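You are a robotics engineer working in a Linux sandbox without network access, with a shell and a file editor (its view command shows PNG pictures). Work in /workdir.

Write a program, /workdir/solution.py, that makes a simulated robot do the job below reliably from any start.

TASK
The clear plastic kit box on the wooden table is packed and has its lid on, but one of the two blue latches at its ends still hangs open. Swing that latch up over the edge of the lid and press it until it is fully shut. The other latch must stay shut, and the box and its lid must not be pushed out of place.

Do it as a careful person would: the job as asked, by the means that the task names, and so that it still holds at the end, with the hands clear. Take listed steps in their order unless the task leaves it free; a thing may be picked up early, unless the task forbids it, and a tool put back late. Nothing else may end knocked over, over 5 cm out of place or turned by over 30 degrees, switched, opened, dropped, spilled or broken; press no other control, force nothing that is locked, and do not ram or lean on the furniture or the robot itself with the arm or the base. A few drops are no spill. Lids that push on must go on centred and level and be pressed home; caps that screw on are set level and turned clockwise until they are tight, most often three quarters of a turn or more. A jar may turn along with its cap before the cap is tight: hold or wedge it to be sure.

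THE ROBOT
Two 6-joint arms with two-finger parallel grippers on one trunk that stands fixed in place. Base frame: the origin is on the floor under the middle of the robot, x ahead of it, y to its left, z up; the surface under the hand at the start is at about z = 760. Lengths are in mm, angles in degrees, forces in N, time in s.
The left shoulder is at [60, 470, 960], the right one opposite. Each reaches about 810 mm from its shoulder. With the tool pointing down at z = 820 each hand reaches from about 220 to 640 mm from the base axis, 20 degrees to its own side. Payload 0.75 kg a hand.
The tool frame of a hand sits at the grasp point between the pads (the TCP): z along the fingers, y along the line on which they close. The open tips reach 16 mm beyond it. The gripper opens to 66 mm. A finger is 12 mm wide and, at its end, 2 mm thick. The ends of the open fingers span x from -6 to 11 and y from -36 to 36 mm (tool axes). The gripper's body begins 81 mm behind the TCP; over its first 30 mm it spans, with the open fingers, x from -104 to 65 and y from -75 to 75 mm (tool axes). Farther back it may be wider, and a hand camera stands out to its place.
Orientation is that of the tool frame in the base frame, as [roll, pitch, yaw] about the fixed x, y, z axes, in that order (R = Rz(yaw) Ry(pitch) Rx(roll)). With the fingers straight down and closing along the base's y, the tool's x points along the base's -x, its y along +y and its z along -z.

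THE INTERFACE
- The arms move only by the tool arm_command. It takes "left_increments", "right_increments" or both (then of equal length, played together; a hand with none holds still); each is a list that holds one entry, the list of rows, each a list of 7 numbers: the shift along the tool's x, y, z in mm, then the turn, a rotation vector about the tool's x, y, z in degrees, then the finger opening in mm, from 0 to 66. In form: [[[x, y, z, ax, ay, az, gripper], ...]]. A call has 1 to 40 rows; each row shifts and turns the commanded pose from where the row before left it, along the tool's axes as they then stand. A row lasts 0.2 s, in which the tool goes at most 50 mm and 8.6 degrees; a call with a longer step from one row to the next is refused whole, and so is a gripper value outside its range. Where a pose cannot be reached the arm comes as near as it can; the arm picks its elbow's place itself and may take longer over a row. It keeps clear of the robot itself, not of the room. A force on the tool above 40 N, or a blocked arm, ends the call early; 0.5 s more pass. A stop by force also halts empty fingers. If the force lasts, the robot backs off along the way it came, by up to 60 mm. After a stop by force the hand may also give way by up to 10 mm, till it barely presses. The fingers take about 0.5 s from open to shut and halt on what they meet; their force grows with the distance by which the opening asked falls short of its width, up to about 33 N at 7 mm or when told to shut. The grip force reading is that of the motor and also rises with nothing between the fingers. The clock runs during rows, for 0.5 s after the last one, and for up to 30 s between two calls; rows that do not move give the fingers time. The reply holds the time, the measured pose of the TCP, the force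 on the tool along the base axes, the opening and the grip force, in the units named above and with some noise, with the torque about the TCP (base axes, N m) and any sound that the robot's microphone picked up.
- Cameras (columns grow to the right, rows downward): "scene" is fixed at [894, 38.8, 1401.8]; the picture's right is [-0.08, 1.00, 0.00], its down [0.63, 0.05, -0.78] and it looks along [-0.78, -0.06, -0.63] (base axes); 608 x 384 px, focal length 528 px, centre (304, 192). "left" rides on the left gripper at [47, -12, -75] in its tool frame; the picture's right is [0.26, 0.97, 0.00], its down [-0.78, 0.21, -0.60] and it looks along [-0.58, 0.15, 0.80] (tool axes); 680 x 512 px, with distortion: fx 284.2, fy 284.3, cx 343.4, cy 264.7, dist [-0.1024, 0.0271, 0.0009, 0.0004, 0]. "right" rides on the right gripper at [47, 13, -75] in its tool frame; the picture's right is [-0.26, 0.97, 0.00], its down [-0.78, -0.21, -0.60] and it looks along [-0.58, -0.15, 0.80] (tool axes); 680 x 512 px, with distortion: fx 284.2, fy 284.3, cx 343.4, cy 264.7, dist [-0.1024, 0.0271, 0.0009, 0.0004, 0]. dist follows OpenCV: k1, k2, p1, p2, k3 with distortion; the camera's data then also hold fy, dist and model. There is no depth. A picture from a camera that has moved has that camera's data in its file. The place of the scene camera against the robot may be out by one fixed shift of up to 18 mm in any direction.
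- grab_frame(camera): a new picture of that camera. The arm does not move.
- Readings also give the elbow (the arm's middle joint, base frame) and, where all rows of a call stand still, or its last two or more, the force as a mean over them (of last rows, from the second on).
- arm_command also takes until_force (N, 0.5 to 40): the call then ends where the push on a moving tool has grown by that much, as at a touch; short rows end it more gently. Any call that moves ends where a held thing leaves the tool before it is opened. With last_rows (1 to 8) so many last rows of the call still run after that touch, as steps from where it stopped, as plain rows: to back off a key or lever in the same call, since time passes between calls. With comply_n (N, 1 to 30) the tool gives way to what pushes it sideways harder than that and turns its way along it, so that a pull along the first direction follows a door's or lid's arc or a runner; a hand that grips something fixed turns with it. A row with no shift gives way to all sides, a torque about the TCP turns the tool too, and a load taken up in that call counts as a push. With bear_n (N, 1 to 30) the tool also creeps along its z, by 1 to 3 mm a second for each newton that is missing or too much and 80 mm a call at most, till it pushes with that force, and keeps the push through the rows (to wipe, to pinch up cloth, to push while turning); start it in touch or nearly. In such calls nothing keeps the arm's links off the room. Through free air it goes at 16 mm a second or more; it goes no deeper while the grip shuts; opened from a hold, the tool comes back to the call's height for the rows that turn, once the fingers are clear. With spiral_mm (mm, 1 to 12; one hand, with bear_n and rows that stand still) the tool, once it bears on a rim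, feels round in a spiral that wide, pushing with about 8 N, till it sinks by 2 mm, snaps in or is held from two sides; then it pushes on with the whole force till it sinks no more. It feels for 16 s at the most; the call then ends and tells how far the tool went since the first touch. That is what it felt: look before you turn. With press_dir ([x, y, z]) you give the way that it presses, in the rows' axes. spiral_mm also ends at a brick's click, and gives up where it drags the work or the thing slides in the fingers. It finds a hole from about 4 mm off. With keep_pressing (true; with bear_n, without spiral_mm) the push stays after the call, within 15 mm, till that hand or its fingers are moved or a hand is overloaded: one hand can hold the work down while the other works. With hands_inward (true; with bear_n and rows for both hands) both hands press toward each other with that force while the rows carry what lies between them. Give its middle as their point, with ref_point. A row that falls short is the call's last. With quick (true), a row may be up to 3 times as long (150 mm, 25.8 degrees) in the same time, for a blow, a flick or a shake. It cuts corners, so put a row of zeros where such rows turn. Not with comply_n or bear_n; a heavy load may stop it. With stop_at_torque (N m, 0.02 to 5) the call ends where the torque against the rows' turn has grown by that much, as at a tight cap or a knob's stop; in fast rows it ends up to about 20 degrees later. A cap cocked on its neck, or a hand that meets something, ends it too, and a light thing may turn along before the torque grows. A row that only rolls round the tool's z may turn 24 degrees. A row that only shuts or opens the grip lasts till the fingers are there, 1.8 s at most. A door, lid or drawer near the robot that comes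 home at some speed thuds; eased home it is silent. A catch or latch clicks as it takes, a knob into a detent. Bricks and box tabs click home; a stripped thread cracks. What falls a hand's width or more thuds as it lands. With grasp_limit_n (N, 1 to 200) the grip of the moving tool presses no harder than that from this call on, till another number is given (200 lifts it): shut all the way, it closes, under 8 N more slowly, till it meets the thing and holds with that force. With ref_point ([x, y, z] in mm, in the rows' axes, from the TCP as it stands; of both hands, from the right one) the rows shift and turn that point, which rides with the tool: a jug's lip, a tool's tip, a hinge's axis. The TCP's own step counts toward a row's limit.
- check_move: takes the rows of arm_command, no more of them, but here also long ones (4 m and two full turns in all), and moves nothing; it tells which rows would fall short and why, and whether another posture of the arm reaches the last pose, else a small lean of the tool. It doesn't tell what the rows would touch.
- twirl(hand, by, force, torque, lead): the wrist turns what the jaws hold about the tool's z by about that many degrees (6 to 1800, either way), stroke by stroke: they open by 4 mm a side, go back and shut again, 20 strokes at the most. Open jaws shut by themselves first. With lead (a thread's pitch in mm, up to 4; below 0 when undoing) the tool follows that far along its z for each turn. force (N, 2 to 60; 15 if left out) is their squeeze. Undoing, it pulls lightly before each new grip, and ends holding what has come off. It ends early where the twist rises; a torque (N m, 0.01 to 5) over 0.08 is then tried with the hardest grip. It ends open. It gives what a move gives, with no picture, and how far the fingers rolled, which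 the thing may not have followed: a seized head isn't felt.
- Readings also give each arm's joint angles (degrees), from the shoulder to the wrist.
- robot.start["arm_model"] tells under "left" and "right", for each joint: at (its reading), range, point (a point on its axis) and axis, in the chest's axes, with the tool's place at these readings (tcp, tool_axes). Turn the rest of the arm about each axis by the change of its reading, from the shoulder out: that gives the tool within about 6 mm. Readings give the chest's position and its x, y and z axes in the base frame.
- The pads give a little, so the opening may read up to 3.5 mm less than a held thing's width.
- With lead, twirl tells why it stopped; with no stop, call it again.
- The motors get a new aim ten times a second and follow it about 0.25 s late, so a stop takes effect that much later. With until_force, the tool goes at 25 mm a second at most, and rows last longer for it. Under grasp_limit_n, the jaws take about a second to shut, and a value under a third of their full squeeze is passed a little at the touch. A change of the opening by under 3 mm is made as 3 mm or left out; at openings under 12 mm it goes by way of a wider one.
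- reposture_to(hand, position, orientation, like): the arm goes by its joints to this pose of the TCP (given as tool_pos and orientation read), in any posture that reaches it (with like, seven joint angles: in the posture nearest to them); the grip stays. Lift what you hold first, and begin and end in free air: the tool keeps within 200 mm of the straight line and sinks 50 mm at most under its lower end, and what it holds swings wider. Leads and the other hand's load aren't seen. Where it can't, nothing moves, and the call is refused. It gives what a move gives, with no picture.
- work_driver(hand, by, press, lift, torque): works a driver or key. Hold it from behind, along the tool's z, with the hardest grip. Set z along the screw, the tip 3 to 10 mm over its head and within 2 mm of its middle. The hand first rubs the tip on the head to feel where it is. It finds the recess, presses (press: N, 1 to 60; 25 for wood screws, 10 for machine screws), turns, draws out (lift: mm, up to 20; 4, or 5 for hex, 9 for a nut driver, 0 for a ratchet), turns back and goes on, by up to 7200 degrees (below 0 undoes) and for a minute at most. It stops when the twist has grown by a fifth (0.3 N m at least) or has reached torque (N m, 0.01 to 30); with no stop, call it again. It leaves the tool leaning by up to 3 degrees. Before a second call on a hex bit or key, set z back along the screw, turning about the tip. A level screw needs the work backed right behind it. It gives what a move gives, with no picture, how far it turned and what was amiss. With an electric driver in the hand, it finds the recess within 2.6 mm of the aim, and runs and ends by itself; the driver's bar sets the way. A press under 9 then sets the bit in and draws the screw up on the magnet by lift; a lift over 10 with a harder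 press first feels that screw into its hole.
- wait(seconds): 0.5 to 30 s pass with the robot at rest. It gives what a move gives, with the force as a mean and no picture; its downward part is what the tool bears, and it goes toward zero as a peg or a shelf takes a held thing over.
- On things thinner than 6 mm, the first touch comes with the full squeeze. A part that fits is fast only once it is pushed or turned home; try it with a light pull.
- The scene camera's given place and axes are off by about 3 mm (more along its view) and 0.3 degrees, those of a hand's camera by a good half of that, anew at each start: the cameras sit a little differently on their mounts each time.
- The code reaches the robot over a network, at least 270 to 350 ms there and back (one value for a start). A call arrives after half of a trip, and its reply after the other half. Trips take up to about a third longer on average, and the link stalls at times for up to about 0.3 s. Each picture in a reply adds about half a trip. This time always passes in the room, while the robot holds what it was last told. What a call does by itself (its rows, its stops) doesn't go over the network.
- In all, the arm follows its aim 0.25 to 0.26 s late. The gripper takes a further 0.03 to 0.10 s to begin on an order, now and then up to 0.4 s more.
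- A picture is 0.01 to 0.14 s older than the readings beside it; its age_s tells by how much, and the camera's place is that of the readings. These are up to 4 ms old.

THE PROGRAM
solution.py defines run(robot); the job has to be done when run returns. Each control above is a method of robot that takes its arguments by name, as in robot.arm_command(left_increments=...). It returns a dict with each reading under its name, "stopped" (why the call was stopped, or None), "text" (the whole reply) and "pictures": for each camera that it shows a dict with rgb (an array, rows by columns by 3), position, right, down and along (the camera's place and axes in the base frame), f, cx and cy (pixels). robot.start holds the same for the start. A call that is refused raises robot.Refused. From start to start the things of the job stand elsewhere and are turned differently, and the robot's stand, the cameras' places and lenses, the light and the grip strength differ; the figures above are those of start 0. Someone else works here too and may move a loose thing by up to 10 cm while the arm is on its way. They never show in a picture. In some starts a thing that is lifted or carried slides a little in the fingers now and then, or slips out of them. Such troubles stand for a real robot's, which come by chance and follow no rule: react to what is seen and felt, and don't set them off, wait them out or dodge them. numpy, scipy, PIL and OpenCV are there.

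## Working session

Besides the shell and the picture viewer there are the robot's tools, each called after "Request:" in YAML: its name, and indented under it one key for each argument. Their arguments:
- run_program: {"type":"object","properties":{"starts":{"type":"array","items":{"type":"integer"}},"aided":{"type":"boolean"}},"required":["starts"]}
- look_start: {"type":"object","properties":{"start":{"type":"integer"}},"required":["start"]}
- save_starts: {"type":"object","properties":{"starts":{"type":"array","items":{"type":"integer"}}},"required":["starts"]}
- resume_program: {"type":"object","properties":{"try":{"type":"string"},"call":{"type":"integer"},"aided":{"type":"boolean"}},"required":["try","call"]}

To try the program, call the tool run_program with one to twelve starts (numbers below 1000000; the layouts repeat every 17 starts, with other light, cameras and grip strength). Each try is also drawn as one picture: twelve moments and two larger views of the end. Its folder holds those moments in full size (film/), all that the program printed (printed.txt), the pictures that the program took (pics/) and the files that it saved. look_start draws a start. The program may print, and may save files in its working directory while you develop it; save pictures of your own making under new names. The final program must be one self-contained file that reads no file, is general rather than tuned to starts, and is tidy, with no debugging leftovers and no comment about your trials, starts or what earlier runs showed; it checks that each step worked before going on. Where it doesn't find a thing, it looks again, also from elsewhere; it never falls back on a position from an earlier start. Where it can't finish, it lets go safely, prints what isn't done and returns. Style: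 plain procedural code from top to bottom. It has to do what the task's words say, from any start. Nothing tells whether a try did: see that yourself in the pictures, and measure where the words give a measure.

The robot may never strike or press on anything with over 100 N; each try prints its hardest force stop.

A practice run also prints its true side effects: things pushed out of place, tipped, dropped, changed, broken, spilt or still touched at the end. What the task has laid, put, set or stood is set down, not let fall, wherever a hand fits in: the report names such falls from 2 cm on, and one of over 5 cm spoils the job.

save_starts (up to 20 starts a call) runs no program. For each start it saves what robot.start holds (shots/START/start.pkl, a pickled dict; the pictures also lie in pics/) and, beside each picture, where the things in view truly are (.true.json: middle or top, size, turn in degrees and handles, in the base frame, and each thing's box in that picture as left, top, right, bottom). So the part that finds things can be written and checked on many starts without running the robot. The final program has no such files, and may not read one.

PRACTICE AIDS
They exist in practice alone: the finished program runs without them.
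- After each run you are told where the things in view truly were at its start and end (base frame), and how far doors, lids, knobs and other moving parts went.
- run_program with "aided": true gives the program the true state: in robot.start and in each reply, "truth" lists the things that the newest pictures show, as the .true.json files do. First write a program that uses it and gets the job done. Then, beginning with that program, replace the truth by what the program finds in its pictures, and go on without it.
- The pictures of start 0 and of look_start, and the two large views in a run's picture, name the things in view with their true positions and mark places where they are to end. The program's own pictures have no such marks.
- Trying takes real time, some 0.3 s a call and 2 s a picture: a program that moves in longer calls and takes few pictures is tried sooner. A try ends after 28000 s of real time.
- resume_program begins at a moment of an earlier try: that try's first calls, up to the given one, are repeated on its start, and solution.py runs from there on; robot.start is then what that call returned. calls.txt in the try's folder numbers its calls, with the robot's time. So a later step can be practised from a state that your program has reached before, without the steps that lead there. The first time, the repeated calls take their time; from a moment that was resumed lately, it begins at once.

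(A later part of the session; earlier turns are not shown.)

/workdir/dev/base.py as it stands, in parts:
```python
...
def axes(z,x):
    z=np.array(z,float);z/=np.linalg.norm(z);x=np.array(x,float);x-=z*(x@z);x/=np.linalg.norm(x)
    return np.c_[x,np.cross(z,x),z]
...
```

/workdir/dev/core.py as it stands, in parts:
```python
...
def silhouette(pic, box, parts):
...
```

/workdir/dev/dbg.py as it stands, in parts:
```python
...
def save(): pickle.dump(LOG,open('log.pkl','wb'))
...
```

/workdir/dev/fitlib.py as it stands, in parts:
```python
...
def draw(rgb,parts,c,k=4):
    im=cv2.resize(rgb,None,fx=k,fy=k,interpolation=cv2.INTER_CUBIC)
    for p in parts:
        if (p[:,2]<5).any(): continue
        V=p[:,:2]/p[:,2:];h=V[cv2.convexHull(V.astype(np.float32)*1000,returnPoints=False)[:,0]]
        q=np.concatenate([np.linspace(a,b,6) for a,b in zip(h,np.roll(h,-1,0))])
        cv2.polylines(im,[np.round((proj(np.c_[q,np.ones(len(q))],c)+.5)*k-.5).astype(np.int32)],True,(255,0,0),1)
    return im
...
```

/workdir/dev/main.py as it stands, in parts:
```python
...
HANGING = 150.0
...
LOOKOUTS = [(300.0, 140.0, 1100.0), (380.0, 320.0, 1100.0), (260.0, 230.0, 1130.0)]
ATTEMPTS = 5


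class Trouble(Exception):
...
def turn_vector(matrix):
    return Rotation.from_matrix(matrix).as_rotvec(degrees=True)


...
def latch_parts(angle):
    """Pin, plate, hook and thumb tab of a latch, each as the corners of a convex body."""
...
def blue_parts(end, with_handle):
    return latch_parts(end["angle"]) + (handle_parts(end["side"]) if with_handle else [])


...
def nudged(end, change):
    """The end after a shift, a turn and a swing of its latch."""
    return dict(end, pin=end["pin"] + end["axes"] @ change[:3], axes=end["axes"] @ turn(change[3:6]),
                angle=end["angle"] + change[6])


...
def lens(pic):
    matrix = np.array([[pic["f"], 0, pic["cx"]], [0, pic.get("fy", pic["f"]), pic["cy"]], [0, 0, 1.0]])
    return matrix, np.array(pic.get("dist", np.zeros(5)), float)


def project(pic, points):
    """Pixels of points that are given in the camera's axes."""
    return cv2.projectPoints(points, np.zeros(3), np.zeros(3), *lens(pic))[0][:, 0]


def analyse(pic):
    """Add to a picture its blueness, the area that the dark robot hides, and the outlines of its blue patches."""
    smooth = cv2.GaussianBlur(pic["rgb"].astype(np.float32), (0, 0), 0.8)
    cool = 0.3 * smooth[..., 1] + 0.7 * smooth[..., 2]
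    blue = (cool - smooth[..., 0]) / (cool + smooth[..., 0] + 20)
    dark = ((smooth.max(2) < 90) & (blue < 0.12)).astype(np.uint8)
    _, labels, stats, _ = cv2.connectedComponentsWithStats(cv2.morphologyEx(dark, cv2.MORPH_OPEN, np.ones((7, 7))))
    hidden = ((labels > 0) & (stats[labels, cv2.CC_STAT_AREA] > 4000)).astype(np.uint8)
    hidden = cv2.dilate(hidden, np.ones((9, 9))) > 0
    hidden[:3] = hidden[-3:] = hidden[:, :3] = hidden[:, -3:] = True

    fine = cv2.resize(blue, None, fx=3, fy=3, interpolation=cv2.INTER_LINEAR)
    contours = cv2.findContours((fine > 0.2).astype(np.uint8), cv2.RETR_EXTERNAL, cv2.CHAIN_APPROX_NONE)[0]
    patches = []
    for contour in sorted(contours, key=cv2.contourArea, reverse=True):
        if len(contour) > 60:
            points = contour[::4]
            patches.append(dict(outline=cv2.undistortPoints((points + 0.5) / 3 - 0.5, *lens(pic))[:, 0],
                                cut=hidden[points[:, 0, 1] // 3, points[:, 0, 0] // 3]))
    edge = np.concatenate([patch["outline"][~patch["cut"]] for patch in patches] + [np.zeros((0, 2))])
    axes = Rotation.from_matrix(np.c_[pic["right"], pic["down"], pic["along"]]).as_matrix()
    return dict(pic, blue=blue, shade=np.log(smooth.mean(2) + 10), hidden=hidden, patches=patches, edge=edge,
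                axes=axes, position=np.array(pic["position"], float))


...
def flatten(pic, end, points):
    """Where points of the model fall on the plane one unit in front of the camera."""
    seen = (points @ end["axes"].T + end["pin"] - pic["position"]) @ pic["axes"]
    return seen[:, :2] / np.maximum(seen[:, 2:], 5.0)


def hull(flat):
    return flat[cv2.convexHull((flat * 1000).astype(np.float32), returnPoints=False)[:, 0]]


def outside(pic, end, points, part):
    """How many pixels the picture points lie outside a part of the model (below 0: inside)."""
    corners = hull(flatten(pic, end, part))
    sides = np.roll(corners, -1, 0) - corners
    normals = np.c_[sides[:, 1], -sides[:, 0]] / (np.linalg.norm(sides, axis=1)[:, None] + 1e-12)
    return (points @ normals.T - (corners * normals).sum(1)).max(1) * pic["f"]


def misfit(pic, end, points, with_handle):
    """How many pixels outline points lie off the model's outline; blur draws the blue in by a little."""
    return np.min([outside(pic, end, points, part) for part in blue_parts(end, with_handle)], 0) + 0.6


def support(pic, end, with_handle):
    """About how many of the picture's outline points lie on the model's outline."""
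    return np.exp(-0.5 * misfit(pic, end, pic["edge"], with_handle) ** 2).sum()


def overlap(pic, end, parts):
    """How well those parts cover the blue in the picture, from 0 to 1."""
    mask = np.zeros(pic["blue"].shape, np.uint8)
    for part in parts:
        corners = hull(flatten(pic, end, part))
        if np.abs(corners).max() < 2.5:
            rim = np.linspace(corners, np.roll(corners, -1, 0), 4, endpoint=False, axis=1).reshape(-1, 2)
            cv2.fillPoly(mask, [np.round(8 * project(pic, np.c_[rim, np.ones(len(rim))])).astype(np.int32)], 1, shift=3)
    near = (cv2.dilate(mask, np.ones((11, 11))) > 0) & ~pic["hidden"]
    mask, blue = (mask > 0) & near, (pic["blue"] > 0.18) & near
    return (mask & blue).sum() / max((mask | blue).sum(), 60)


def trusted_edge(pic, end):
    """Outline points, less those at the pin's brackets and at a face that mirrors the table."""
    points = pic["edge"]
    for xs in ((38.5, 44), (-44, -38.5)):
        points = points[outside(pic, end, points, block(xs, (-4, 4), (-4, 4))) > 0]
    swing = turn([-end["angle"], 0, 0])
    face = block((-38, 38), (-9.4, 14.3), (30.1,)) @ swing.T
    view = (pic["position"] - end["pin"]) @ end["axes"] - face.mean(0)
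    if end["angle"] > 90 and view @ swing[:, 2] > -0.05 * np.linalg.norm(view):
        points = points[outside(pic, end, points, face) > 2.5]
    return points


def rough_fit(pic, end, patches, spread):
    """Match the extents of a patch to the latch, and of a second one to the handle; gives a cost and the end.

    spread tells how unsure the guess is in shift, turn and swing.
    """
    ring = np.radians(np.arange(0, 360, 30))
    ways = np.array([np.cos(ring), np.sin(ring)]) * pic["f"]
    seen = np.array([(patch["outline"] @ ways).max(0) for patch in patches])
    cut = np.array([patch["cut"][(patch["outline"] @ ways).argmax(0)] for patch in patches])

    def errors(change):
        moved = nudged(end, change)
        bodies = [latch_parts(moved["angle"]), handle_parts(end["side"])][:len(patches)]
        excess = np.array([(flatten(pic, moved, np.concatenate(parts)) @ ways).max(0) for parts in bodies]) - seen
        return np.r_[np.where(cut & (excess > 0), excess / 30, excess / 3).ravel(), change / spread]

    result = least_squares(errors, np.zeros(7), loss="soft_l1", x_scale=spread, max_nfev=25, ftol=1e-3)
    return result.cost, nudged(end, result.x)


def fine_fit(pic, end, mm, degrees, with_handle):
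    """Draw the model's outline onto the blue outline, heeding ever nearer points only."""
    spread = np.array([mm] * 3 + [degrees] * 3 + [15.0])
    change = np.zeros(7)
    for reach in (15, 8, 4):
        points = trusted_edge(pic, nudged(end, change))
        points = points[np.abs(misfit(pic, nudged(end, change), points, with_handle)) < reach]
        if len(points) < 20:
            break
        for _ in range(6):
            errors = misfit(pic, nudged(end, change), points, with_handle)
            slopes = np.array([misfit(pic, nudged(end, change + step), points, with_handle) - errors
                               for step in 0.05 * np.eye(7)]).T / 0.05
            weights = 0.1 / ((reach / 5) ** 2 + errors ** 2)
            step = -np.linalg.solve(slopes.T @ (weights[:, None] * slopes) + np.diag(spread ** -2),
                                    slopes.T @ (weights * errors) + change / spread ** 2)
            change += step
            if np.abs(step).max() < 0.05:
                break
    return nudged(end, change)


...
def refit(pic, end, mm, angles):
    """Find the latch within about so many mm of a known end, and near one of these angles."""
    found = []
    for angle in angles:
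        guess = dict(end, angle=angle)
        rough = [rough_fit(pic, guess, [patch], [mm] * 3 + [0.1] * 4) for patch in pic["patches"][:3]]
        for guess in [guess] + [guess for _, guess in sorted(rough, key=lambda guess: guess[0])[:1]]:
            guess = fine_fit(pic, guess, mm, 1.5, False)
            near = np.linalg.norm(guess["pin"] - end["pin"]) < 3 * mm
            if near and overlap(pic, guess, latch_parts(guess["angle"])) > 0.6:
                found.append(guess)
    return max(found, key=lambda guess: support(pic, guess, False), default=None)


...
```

View /tmp/m.png

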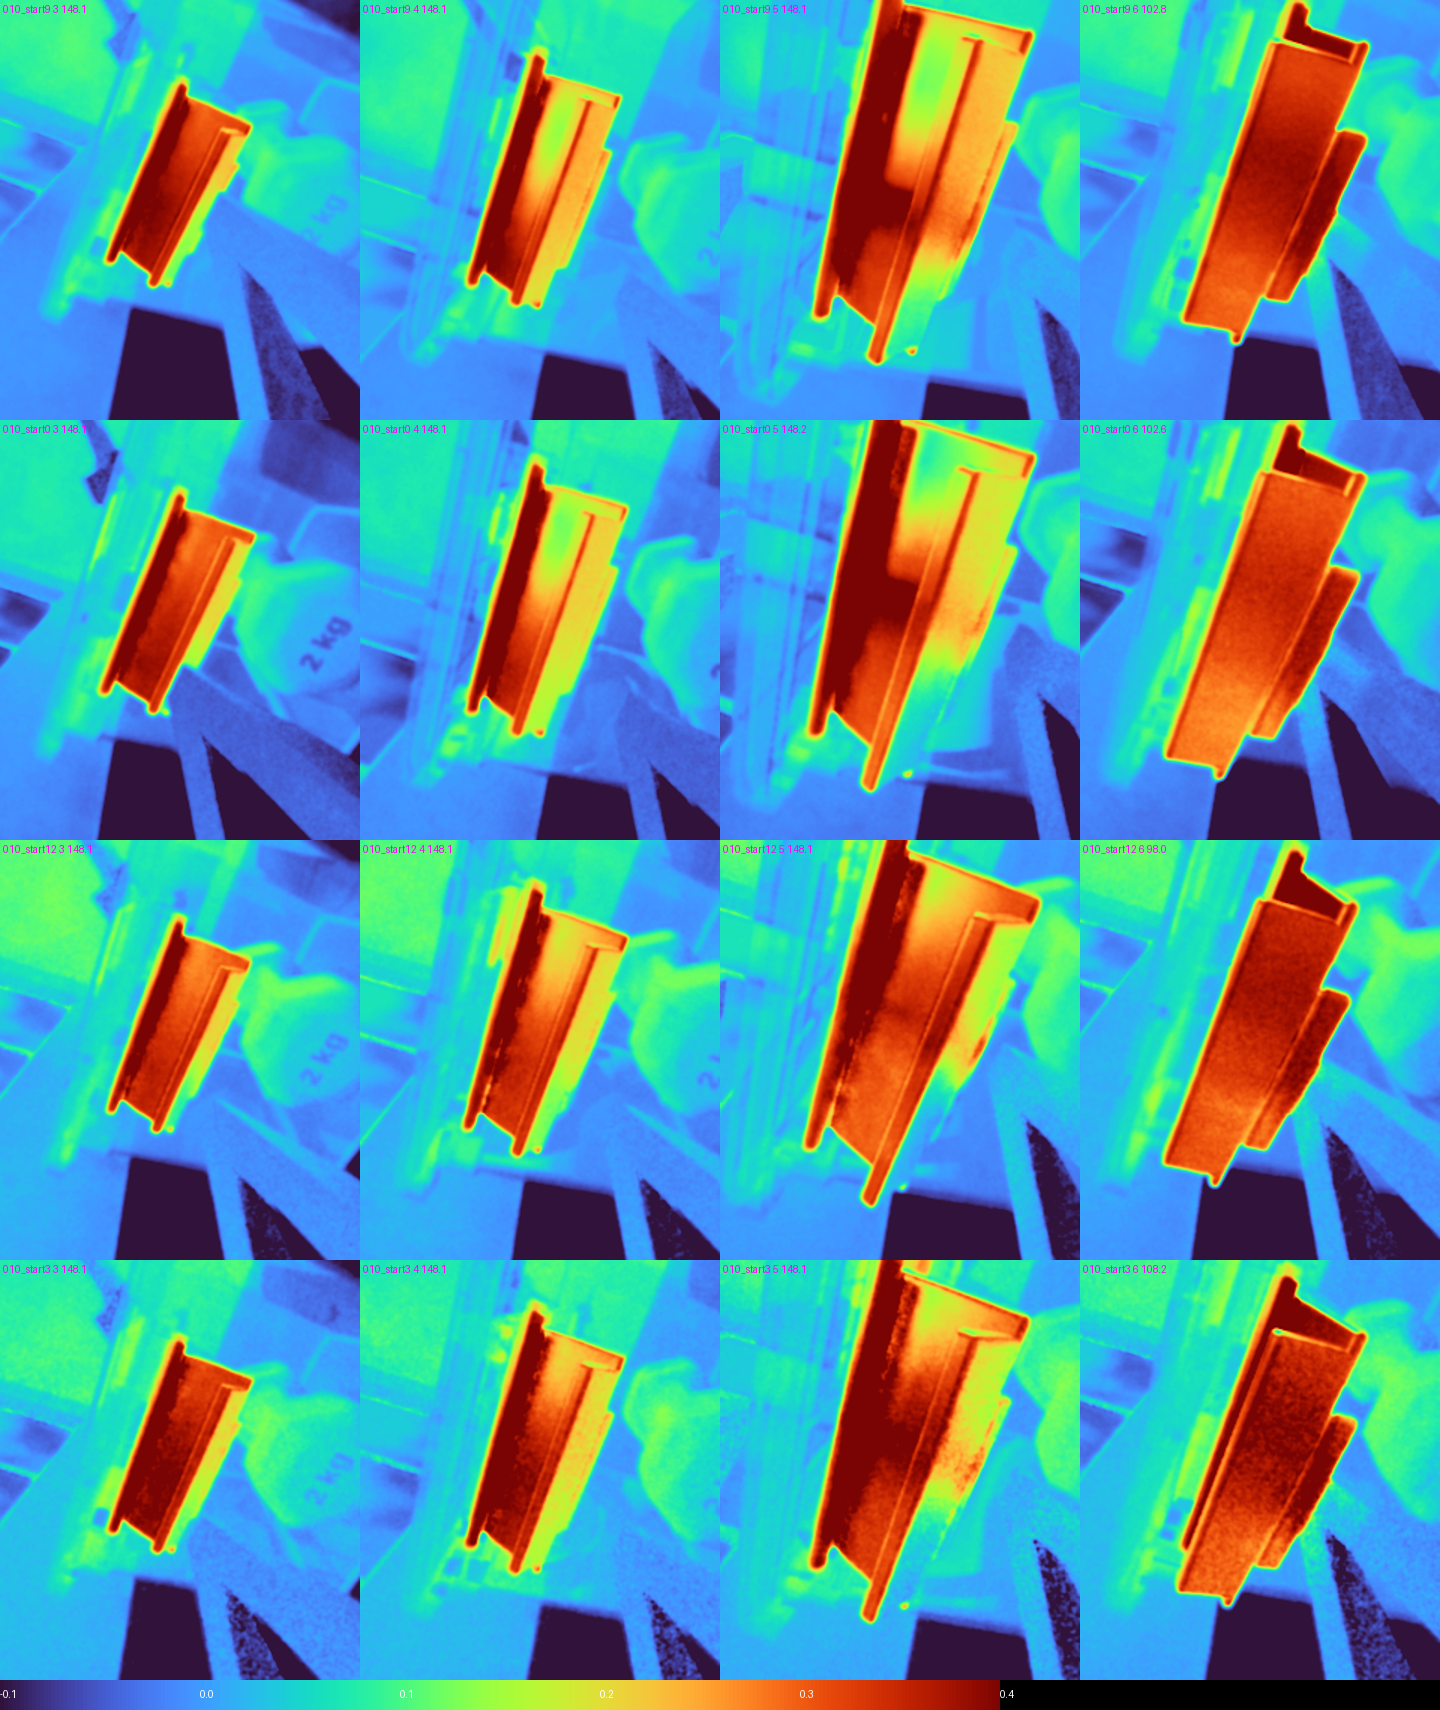

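```bash
cd /workdir; cp dev/main.py dev/main_v2.py; python3 - <<'E'
import re
s=open('dev/main.py').read()

s=s.replace('''def project(pic, points):
    """Pixels of points that are given in the camera's axes."""
    return cv2.projectPoints(points, np.zeros(3), np.zeros(3), *lens(pic))[0][:, 0]
''','''def pixels_of(pic, flat):
    """Pixels of points on the plane one unit in front of the camera."""
    matrix, (k1, k2, p1, p2, k3) = lens(pic)
    x, y = flat[..., 0], flat[..., 1]
    square = x * x + y * y
    scale = 1 + square * (k1 + square * (k2 + square * k3)) + 2 * p1 * y + 2 * p2 * x
    return np.stack([x * scale + p2 * square, y * scale + p1 * square], -1) * matrix.diagonal()[:2] + matrix[:2, 2]


def project(pic, points):
    """Pixels of points that are given in the camera's axes."""
    return pixels_of(pic, points[:, :2] / points[:, 2:])


def sample(image, pixels):
    return map_coordinates(image, np.moveaxis(pixels, -1, 0)[::-1], order=1, mode="nearest")
''')
s=s.replace('''    return dict(pic, blue=blue, shade=np.log(smooth.mean(2) + 10), hidden''','''    return dict(pic, blue=blue, tint=KB * blue - KR * np.log(smooth[..., 0] + 20), shade=np.log(smooth.mean(2) + 10), hidden''')
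s=s.replace("ATTEMPTS = 5\n","ATTEMPTS = 5\nKB, KR = 1.0, 1.0\n")
a=s.index('def trusted_edge');b=s.index('def rough_fit')
s=s[:a]+'''def silhouette(pic, end, with_handle):
    """Points along the visible outline of the model, two pixels apart, with the outward normal at each."""
    parts, points, normals = blue_parts(end, with_handle), [], []
    for part in parts:
        corners = np.clip(hull(flatten(pic, end, part)), -3, 3)
        for first, last in zip(corners, np.roll(corners, -1, 0)):
            length = np.linalg.norm(last - first) * pic["f"]
            count = int(round(length / 2))
            points += [first + (last - first) * (k + 0.5) / count for k in range(count)]
            normals += [(last - first)[::-1] * [1, -1] / max(length, 1)] * count
    points, normals = np.reshape(points, (-1, 2)), np.reshape(normals, (-1, 2))
    free = np.min([outside(pic, end, points + 1.5 * normals, part) for part in parts], 0) > 1
    free &= (np.abs(points).max(1) < 1.5) & (sample(pic["hidden"].astype(float), pixels_of(pic, points)) < 0.5)
    return points[free], normals[free]


def contrast(pic, points, normals):
    """By how much it is bluer and darker just inside these points than just outside."""
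    return sample(pic["tint"], pixels_of(pic, points - normals)) - sample(pic["tint"], pixels_of(pic, points + normals))


def snapped_edge(pic, end, reach, with_handle):
    """The strongest edges of the picture within so many pixels of the model's outline."""
    points, normals = silhouette(pic, end, with_handle)
    places = points + np.multiply.outer(np.arange(-reach, reach + 0.1, 0.5), normals)
    strength = contrast(pic, places, normals)
    return places[strength.argmax(0), range(len(points))][strength.max(0) > 0.15]


def support2(pic, end, with_handle):
    return np.tanh(contrast(pic, *silhouette(pic, end, with_handle)) / 0.3).sum()


'''+s[a:]
open('dev/exp.py','w').write(s)
E
cat > dev/t_low.py <<'E'
import sys,pickle,glob,time; sys.path.insert(0,'dev')
import exp as M
from exp import *
np.set_printoptions(linewidth=200,suppress=True,precision=1)
def gn(pic,end,change,points,spread,scale,with_handle,bias):
    for _ in range(6):
        errors = misfit(pic, nudged(end, change), points, with_handle)-0.6+bias
        slopes = np.array([misfit(pic, nudged(end, change + step), points, with_handle)-0.6+bias - errors for step in 0.05 * np.eye(7)]).T / 0.05
        weights = 0.1 / (scale ** 2 + errors ** 2)
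        step = -np.linalg.solve(slopes.T @ (weights[:, None] * slopes) + np.diag(spread ** -2), slopes.T @ (weights * errors) + change / spread ** 2)
        change = change+step
        if np.abs(step).max() < 0.05: break
    return change
def fine2(pic,end,mm,degrees,with_handle,stages=((15,0),(8,1),(4,1),(3,1))):
    spread = np.array([mm] * 3 + [degrees] * 3 + [15.0]);change=np.zeros(7)
    for reach,snap in stages:
        e=nudged(end,change)
        if snap: points=snapped_edge(pic,e,reach,with_handle)
        else: points=pic['edge'][np.abs(misfit(pic,e,pic['edge'],with_handle))<reach]
        if len(points)<20: break
        change=gn(pic,end,change,points,spread,reach/5,with_handle,BIAS)
    return nudged(end,change)
BIAS=0.3
if __name__=='__main__':
  for f in sorted(glob.glob('runs/01*/log.pkl')):
    L=pickle.load(open(f,'rb'));O=[]
    for i,(tag,h,e,p,now) in enumerate(L):
        pic=analyse(p);wh=tag=='survey';res=[]
        for a in ([now-30,now-15,now,now+12] if now>20 else [0,25]):
            g=fine2(pic,dict(e,angle=a),5,1.5,wh);res.append((support2(pic,g,wh),g))
        b=max(res,key=lambda r:r[0])[1];O.append((tag,h,b,p,now))
        print(f[5:-8],i,tag,h,now,'old %.0f'%e['angle'],'new',['%.0f/%.0f'%(g['angle'],s) for s,g in res],'best %.0f'%b['angle'],(b['pin']-e['pin'])@e['axes'],turn_vector(e['axes'].T@b['axes']))
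    import os;os.makedirs('runs/x'+f[5:-8],exist_ok=True);pickle.dump(O,open('runs/x'+f[5:],'wb'))
E
time python3 dev/t_low.py
```

```text
010_start0 0 survey right -0.0 old -1 new ['1/333', '32/264'] best 1 [0.5 0.5 1.3] [ 0.5 -0.3 -0. ]
010_start0 1 survey left 148.0 old 153 new ['118/319', '149/331', '150/331', '151/331'] best 149 [-0.1 -0.6 -0.7] [-0.  -0.2  0.3]
010_start0 2 look right -0.0 old 3 new ['0/169', '1/169'] best 1 [-0.5 -1.6 -0.8] [ 0.2  0.4 -0.9]
010_start0 3 look left 148.1 old 148 new ['131/124', '132/124', '160/160', '161/160'] best 161 [ 0.   0.8 -1.3] [-0.   0.6  0.9]
010_start0 4 look left 148.1 old 134 new ['141/207', '141/206', '141/205', '142/205'] best 141 [ 0.  -1.1 -0.7] [-0.2  1.1  2.4]
010_start0 5 look left 148.2 old 146 new ['126/226', '143/310', '144/312', '144/314'] best 144 [-0.2 -1.  -0.2] [0.2 0.9 2.5]
010_start0 6 look left 102.6 old 105 new ['66/64', '98/289', '99/290', '99/289'] best 99 [ 0.5 -0.1 -2.2] [ 0.2 -1.   1.6]
010_start0 7 look left 24.3 old 24 new ['23/157', '24/158', '24/157', '24/159'] best 24 [ 0.3 -0.1 -0.6] [ 0.1 -0.6  1.3]
010_start0 8 survey right -0.0 old -1 new ['1/309', '31/253'] best 1 [ 0.4 -0.   0.5] [ 0.3 -0.3 -0.1]
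010_start0 9 survey left -0.0 old -0 new ['1/308', '33/236'] best 1 [-0.4  1.   0.9] [ 0.2 -0.2  0.4]
010_start12 0 survey right -0.0 old -0 new ['0/370', '32/278'] best 0 [0.4 0.2 0.8] [ 0.3 -0.2 -0.1]
010_start12 1 survey left 148.0 old 156 new ['112/322', '148/322', '149/324', '154/328'] best 154 [ 0.3 -0.6 -0.8] [-0.   0.1  0.3]
010_start12 2 look right -0.0 old -1 new ['-1/204', '-0/203'] best -1 [ 0.  -0.2 -0.1] [ 0.  -0.1  0. ]
010_start12 3 look left 148.1 old 147 new ['143/170', '144/170', '145/171', '145/171'] best 145 [ 0.6 -4.5 -1.2] [ 0.  -0.3  1.8]
010_start12 4 look left 148.1 old 147 new ['119/124', '145/215', '146/214', '146/214'] best 145 [-0.1 -2.  -1. ] [-0.1 -1.2  2.1]
010_start12 5 look left 148.1 old 147 new ['130/219', '147/299', '147/299', '147/299'] best 147 [-0.1 -0.5 -0.6] [ 0.1 -1.   1.2]
010_start12 6 look left 98.0 old 96 new ['64/52', '97/284', '97/284', '98/286'] best 98 [ 0.2 -0.4 -0.1] [ 0.4 -0.9  0.4]
010_start12 7 look left 26.8 old 28 new ['7/145', '27/174', '28/174', '28/171'] best 28 [ 0.1  0.6 -0.2] [-0.  -0.   0.1]
010_start12 8 survey right -0.0 old -0 new ['1/364', '32/287'] best 1 [0.4 0.2 0.7] [ 0.2 -0.3 -0.1]
010_start12 9 survey left -0.0 old -0 new ['1/327', '31/263'] best 1 [-0.1  0.3  0.2] [ 0.2 -0.4  0.4]
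010_start3 0 survey right -0.0 old -1 new ['-0/334', '26/232'] best -0 [ 0.3 -0.   0.2] [ 0.2 -0.3 -0.1]
010_start3 1 survey left 148.0 old 146 new ['133/320', '147/291', '148/291', '149/290'] best 133 [-0.3 -1.7 -1.5] [-0.1 -0.2  0.3]
010_start3 2 look right -0.0 old -1 new ['1/189', '1/189'] best 1 [-0.3 -1.5 -0.5] [ 0.2 -0.  -0.5]
010_start3 3 look left 148.1 old 145 new ['141/162', '141/161', '142/162', '159/137'] best 142 [ 0.6 -4.9 -1.9] [ 0.1 -0.4  1.7]
010_start3 4 look left 148.1 old 145 new ['143/221', '144/223', '144/222', '144/222'] best 144 [ 0.1 -2.2 -1. ] [-0.1 -0.4  1.4]
010_start3 5 look left 148.1 old 146 new ['133/213', '132/210', '146/304', '146/304'] best 146 [ 0.1 -0.5 -0.5] [ 0.2 -0.   0.8]
010_start3 6 look left 108.2 old 107 new ['66/42', '107/213', '107/213', '107/213'] best 107 [ 0.3 -0.  -0.8] [-0.1 -0.4  0.4]
010_start3 7 look left 24.7 old 24 new ['24/171', '24/171', '25/175', '25/172'] best 25 [ 0.3 -0.6 -0.5] [-0.  -0.3  0.8]
010_start3 8 survey right -0.0 old -1 new ['1/330', '31/259'] best 1 [ 0.3 -0.4 -0. ] [ 0.1 -0.3 -0.1]
010_start3 9 survey left -0.0 old -1 new ['1/306', '33/233'] best 1 [-0.1  0.   0.1] [ 0.1 -0.1  0.2]
010_start9 0 survey right -0.0 old -3 new ['-0/293', '31/221'] best -0 [-0.3 -1.3 -1.1] [ 0.1  0.  -0.1]
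010_start9 1 survey left 148.0 old 149 new ['109/286', '146/297', '147/296', '148/298'] best 148 [0.1 0.1 0.2] [0.2 0.4 0.1]
010_start9 2 look right -0.0 old 3 new ['2/183', '4/182'] best 2 [-0.2 -1.3 -0.4] [-0.  -0.2  0.5]
010_start9 3 look left 148.1 old 148 new ['129/115', '133/121', '144/121', '165/131'] best 165 [ 1.5 -3.3 -1.6] [-0.  -0.9 -0.3]
010_start9 4 look left 148.1 old 136 new ['141/209', '141/210', '142/210', '142/211'] best 142 [-0.1 -3.  -0.6] [0.2 1.2 3.2]
010_start9 5 look left 148.1 old 135 new ['127/234', '144/323', '144/323', '144/323'] best 144 [ 0.  -1.7 -0. ] [0.1 1.2 4.9]
010_start9 6 look left 102.8 old 127 new ['69/-62', '82/5', '115/63', '115/61'] best 115 [-0.9 -0.9 -1. ] [-0.1  0.3  0.4]
010_start9 7 survey right -0.0 old -3 new ['-0/291', '31/223'] best -0 [-0.2 -1.5 -1.5] [-0.1 -0.  -0.1]
010_start9 8 survey left 43.3 old 47 new ['27/198', '43/341', '44/307', '44/307'] best 43 [-0.8  2.4  1.4] [0.1 0.4 0.3]
010_start9 9 look right -0.0 old 4 new ['3/180', '6/177'] best 3 [-0.1 -0.8 -0.2] [-0.  -0.3  0.7]
010_start9 10 look left 43.4 old 41 new ['40/128', '42/126', '42/126', '43/125'] best 40 [-0.1  0.5 -0.4] [-0.3  0.1  0.9]
010_start9 11 look left 43.6 old 43 new ['38/163', '42/127', '43/132', '43/131'] best 38 [-0.5  2.2 -0.2] [-0.2  0.6 -0.5]
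010_start9 12 look left 43.6 old 42 new ['15/116', '43/174', '43/179', '43/180'] best 43 [ 0.2  0.1 -0.4] [0.1 0.  0.9]
010_start9 13 look left 25.1 old 23 new ['23/175', '24/176', '24/178', '25/179'] best 25 [ 0.2 -0.3 -0.2] [ 0.1 -0.3  0.5]
010_start9 14 survey right -0.0 old -3 new ['-0/297', '31/230'] best -0 [-0.4 -1.8 -1.8] [-0.2  0.2 -0.1]
010_start9 15 survey left -0.0 old -2 new ['1/341', '32/293'] best 1 [-0.4  0.   0.2] [0.2 0.  0.2]
real	0m14.612s
user	0m13.804s
sys	0m0.275s
```

```bash
cd /workdir; cat > dev/ov2.py <<'E'
import sys,pickle; sys.path.insert(0,'dev')
import importlib,os
M=importlib.import_module(os.environ.get('MOD','main'))
from fitlib import draw
import numpy as np,cv2
from PIL import Image,ImageDraw
def tile(tag,h,e,p,now,w=470):
    pic=M.analyse(p);cp=[(q@e['axes'].T+e['pin']-pic['position'])@pic['axes'] for q in M.blue_parts(e,False)]
    im=draw(p['rgb'].copy(),cp,pic,4);px=M.project(pic,np.concatenate(cp));c=(px.min(0)+px.max(0))/2*4;r=(px.max(0)-px.min(0)).max()*2+50
    I=Image.fromarray(im).crop((int(c[0]-r*.8),int(c[1]-r),int(c[0]+r*.8),int(c[1]+r))).resize((w,int(w/.8)),Image.LANCZOS)
    ImageDraw.Draw(I).text((3,3),f"{tag} {h} ang {e['angle']:.0f} true {now}",fill=(255,0,255));return I
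if __name__=='__main__':
    T=[]
    for a in sys.argv[1:]:
        run,_,sel=a.partition(':');L=pickle.load(open(f'runs/{run}/log.pkl','rb'))
        T+=[tile(f'{run} #{i} '+L[i][0],*L[i][1:]) for i in (map(int,sel.split(',')) if sel else range(len(L)))]
    c=4;w,h=T[0].size;W=Image.new('RGB',(c*w,h*((len(T)+c-1)//c)))
    for k,i in enumerate(T): W.paste(i,(k%c*w,k//c*h))
    W.save('/tmp/ov.png')
E
MOD=exp python3 dev/ov2.py x010_start9:3,4,5,13 x010_start0:3,4,5,6 x010_start3:1,3,4,5
```

```text
(no output)
```

View /tmp/ov.png

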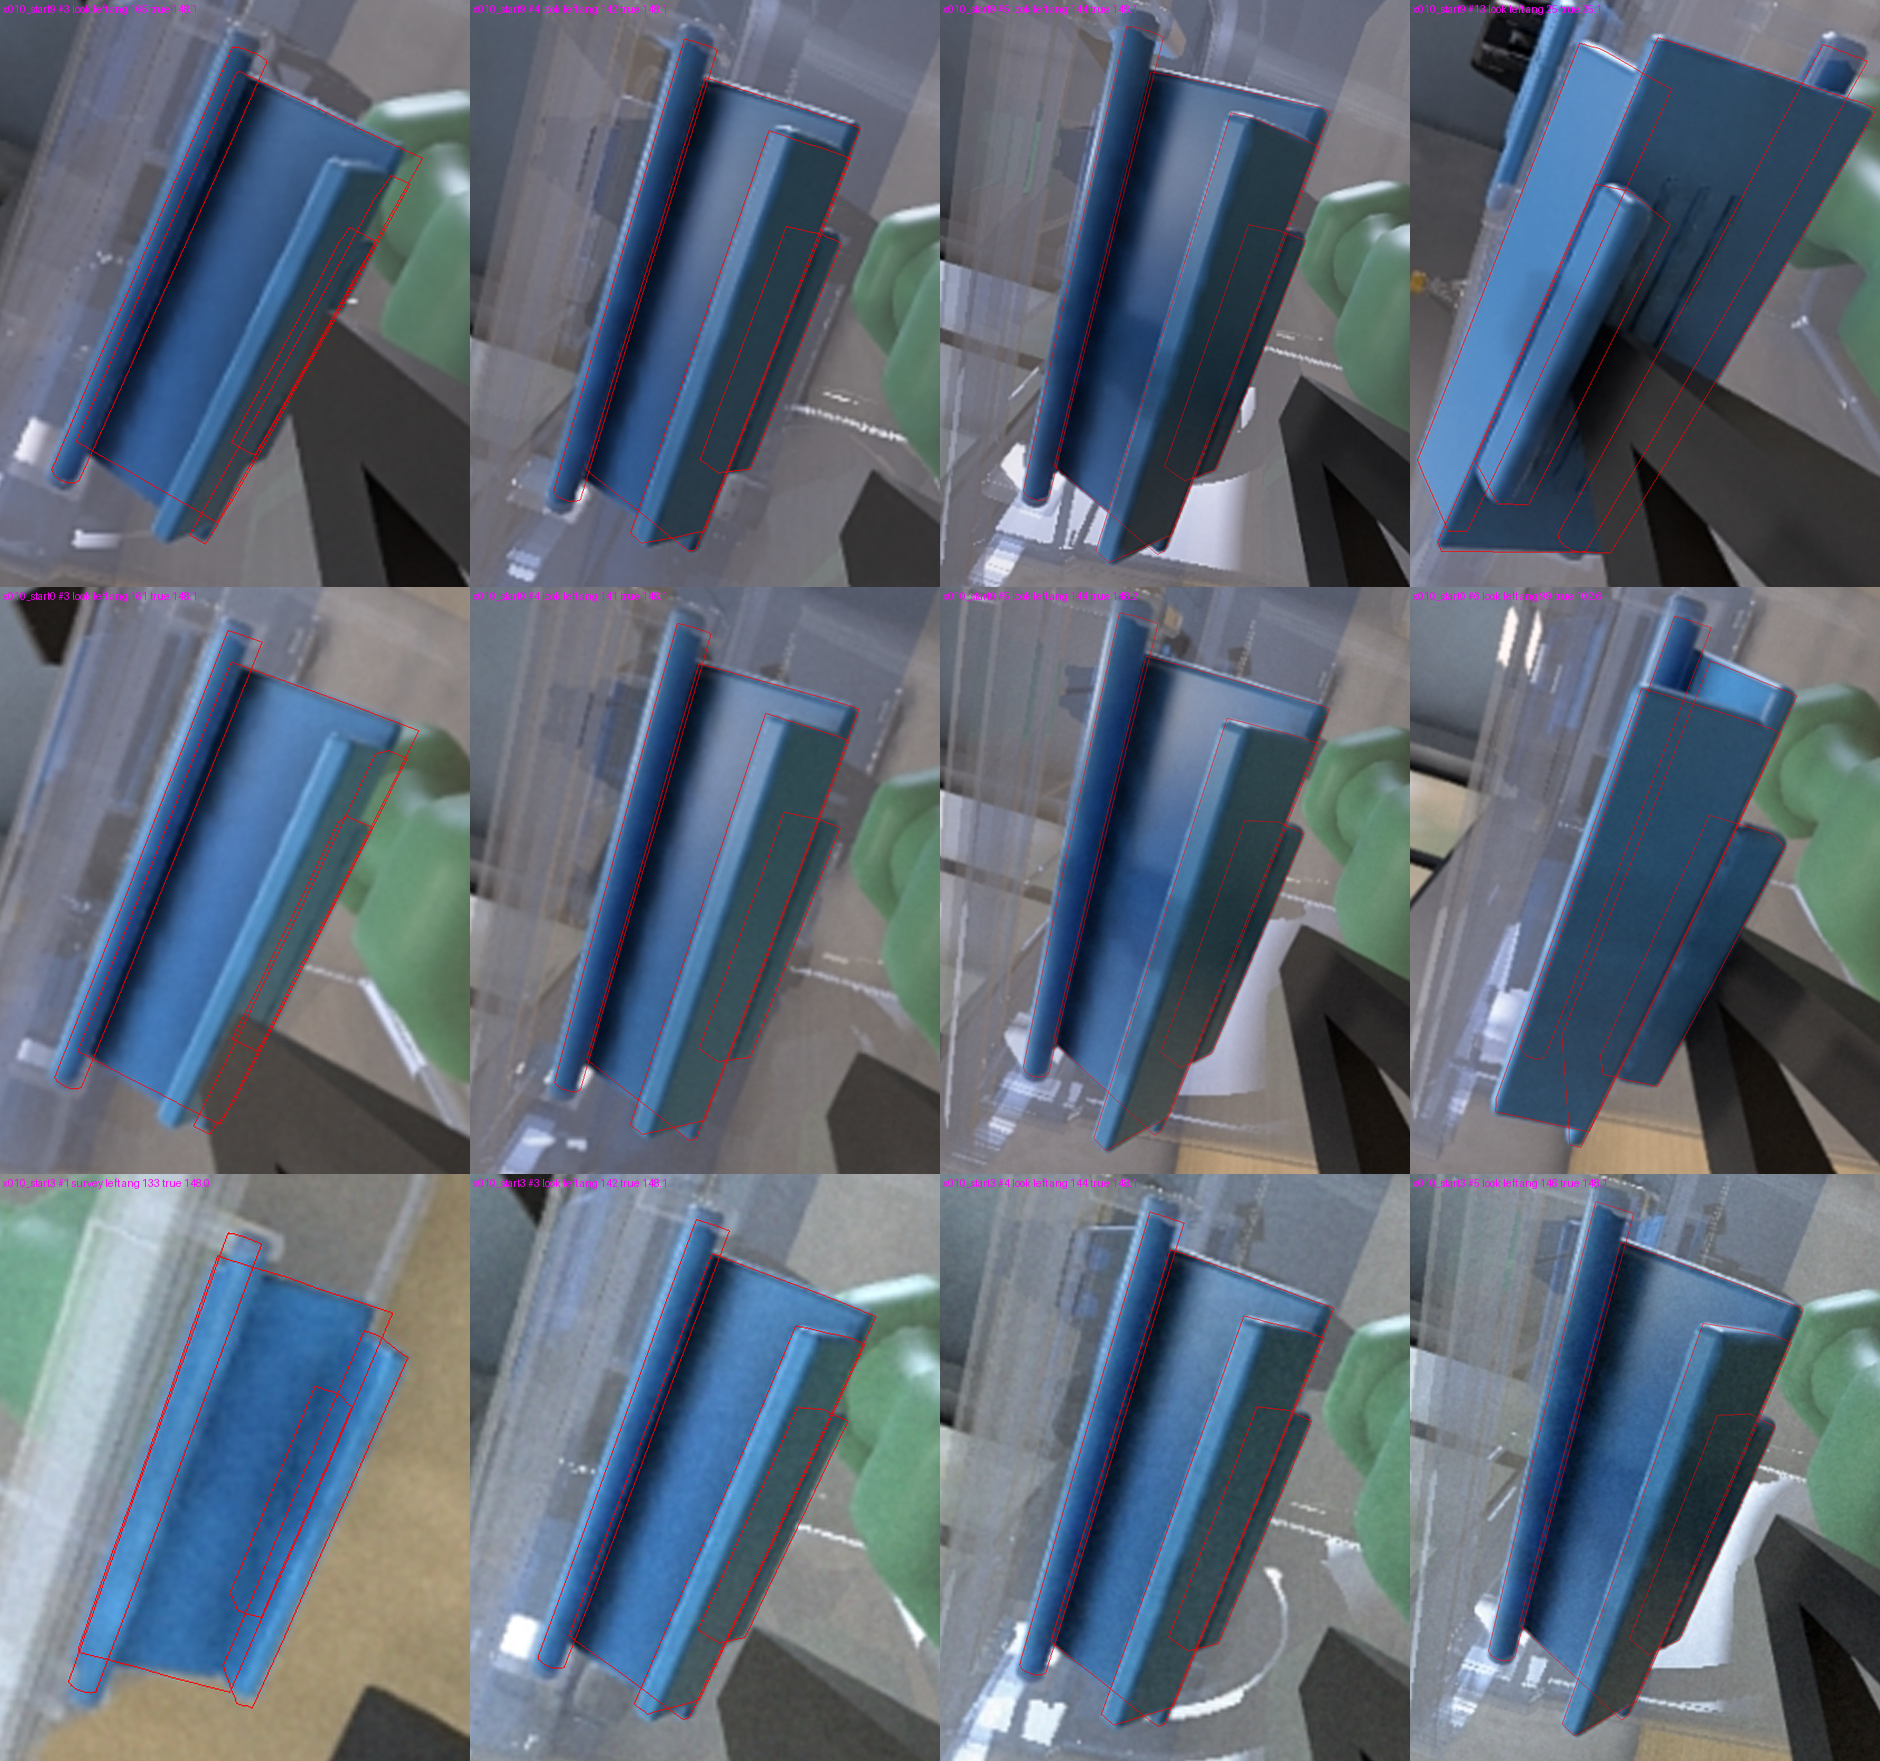

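```bash
cd /workdir; python3 - <<'E'
s=open('dev/exp.py').read()
s=s.replace('''    free = np.min([outside(pic, end, points + 1.5 * normals, part) for part in parts], 0) > 1
''','''    free = np.min([outside(pic, end, points + gap * normals, part) for part in parts for gap in (0.01, 1.5)], 0) > 0
''')
a=s.index('def support(');b=s.index('def overlap')
s=s[:a]+s[b:]
s=s.replace('def support2','def support')
s=s.replace('''for part in blue_parts(end, with_handle)], 0) + 0.6''','''for part in blue_parts(end, with_handle)], 0) + BIAS''')
s=s.replace("KB, KR = 1.0, 1.0\n","KB, KR, BIAS = 1.0, 1.0, 0.3\nSTAGES = (15, 8, 5, 3)\n")
s=s.replace('''    for reach in (15, 8, 4):
        points = trusted_edge(pic, nudged(end, change))
        points = points[np.abs(misfit(pic, nudged(end, change), points, with_handle)) < reach]
''','''    for reach in STAGES:
        if reach > 6:
            points = pic["edge"][np.abs(misfit(pic, nudged(end, change), pic["edge"], with_handle)) < reach]
        else:
            points = snapped_edge(pic, nudged(end, change), reach, with_handle)
''')
s=s.replace('''            if near and overlap(pic, guess, latch_parts(guess["angle"])) > 0.6:''','''            if near and guess["angle"] < HANGING + 8 and overlap(pic, guess, latch_parts(guess["angle"])) > 0.6:''')
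open('dev/exp.py','w').write(s)
E
cat > dev/t_low.py <<'E'
import sys,pickle,glob,time,os; sys.path.insert(0,'dev')
import exp as M
from exp import *
np.set_printoptions(linewidth=200,suppress=True,precision=1)
def evaluate(files,verbose=False):
  E=[]
  for f in files:
    L=pickle.load(open(f,'rb'));O=[];prev={}
    for i,(tag,h,e,p,now) in enumerate(L):
        pic=analyse(p)
        if tag=='survey':
            res=[fine_fit(pic,dict(e,angle=a),15,4,True) for a in (0,25,70,110,130,150)];b=max(res,key=lambda g:support(pic,g,True));first=True
        else:
            first=prev[h][0]=='survey'
            b=refit(pic,prev[h][1],15 if first else 4,np.arange(max(now-35,0),min(now+40,160),15))
        if b is None:
            print(f,i,'NONE');O.append((tag,h,e,p,now));prev[h]=tag,e;continue
        O.append((tag,h,b,p,now));prev[h]=tag,b
        kind=('S' if tag=='survey' else 'F' if first else 'N')+('hang' if now>140 else 'shut' if now<5 else 'mid')
        E.append((kind,b['angle']-now))
        if verbose: print(f[5:-8],i,tag,h,now,'old %.0f'%e['angle'],'new %.0f'%b['angle'],'q %.2f'%(support(pic,b,tag=='survey')/len(silhouette(pic,b,tag=='survey')[0])),(b['pin']-e['pin'])@e['axes'],turn_vector(e['axes'].T@b['axes']))
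    os.makedirs('runs/x'+f[5:-8],exist_ok=True);pickle.dump(O,open('runs/x'+f[5:],'wb'))
  print(M.KB,M.KR,M.BIAS,' '.join('%s %.1f/%.1f/%.0f'%(k,np.mean(v),np.std(v),np.abs(v).max()) for k in sorted({k for k,_ in E}) for v in [[x for kk,x in E if kk==k]]),flush=True)
if __name__=='__main__':
    files=sorted(glob.glob('runs/01*/log.pkl'))
    for a in sys.argv[1:]:
        M.KB,M.KR,M.BIAS=map(float,a.split(','));evaluate(files,len(sys.argv)==2)
E
export OMP_NUM_THREADS=1; (python3 dev/t_low.py 1,1,0.3 3,1,0.3 3,0.5,0.3 & python3 dev/t_low.py 2,1,0.6 3,1,0.6 3,0.3,0.6; wait)
```

```text
2.0 1.0 0.6 Fhang -4.7/1.5/6 Fmid -3.9/0.0/4 Fshut 3.6/1.8/7 Nhang -3.6/1.6/6 Nmid -1.4/1.4/4 Shang 0.7/2.0/3 Smid 24.2/0.0/24 Sshut -0.9/0.5/2
1.0 1.0 0.3 Fhang -6.0/1.0/8 Fmid -3.4/0.0/3 Fshut 2.6/1.4/4 Nhang -4.1/2.0/7 Nmid -1.2/1.7/4 Shang 0.3/0.8/2 Smid 24.9/0.0/25 Sshut 0.4/0.5/1
3.0 1.0 0.6 Fhang -4.7/1.7/6 Fmid -3.9/0.0/4 Fshut 2.3/1.1/4 Nhang -3.8/1.3/6 Nmid -1.4/1.5/4 Shang 1.0/2.1/4 Smid 16.4/0.0/16 Sshut -1.0/0.5/2
3.0 1.0 0.3 Fhang -5.9/1.6/8 Fmid -2.6/0.0/3 Fshut 2.6/1.7/5 Nhang -4.0/2.1/8 Nmid -0.9/1.9/4 Shang -0.2/0.7/1 Smid 25.4/0.0/25 Sshut 0.1/0.5/1
3.0 0.3 0.6 Fhang -3.6/1.8/6 Fmid -5.3/0.0/5 Fshut 2.6/1.1/4 Nhang -3.6/1.5/6 Nmid -0.6/2.1/4 Shang 0.9/1.8/3 Smid 20.4/0.0/20 Sshut -1.3/0.6/2
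3.0 0.5 0.3 Fhang -4.5/1.9/7 Fmid -3.7/0.0/4 Fshut 2.7/1.8/5 Nhang -3.8/1.7/7 Nmid -1.6/1.4/3 Shang -0.3/1.1/2 Smid 24.6/0.0/25 Sshut -0.1/0.5/1
```

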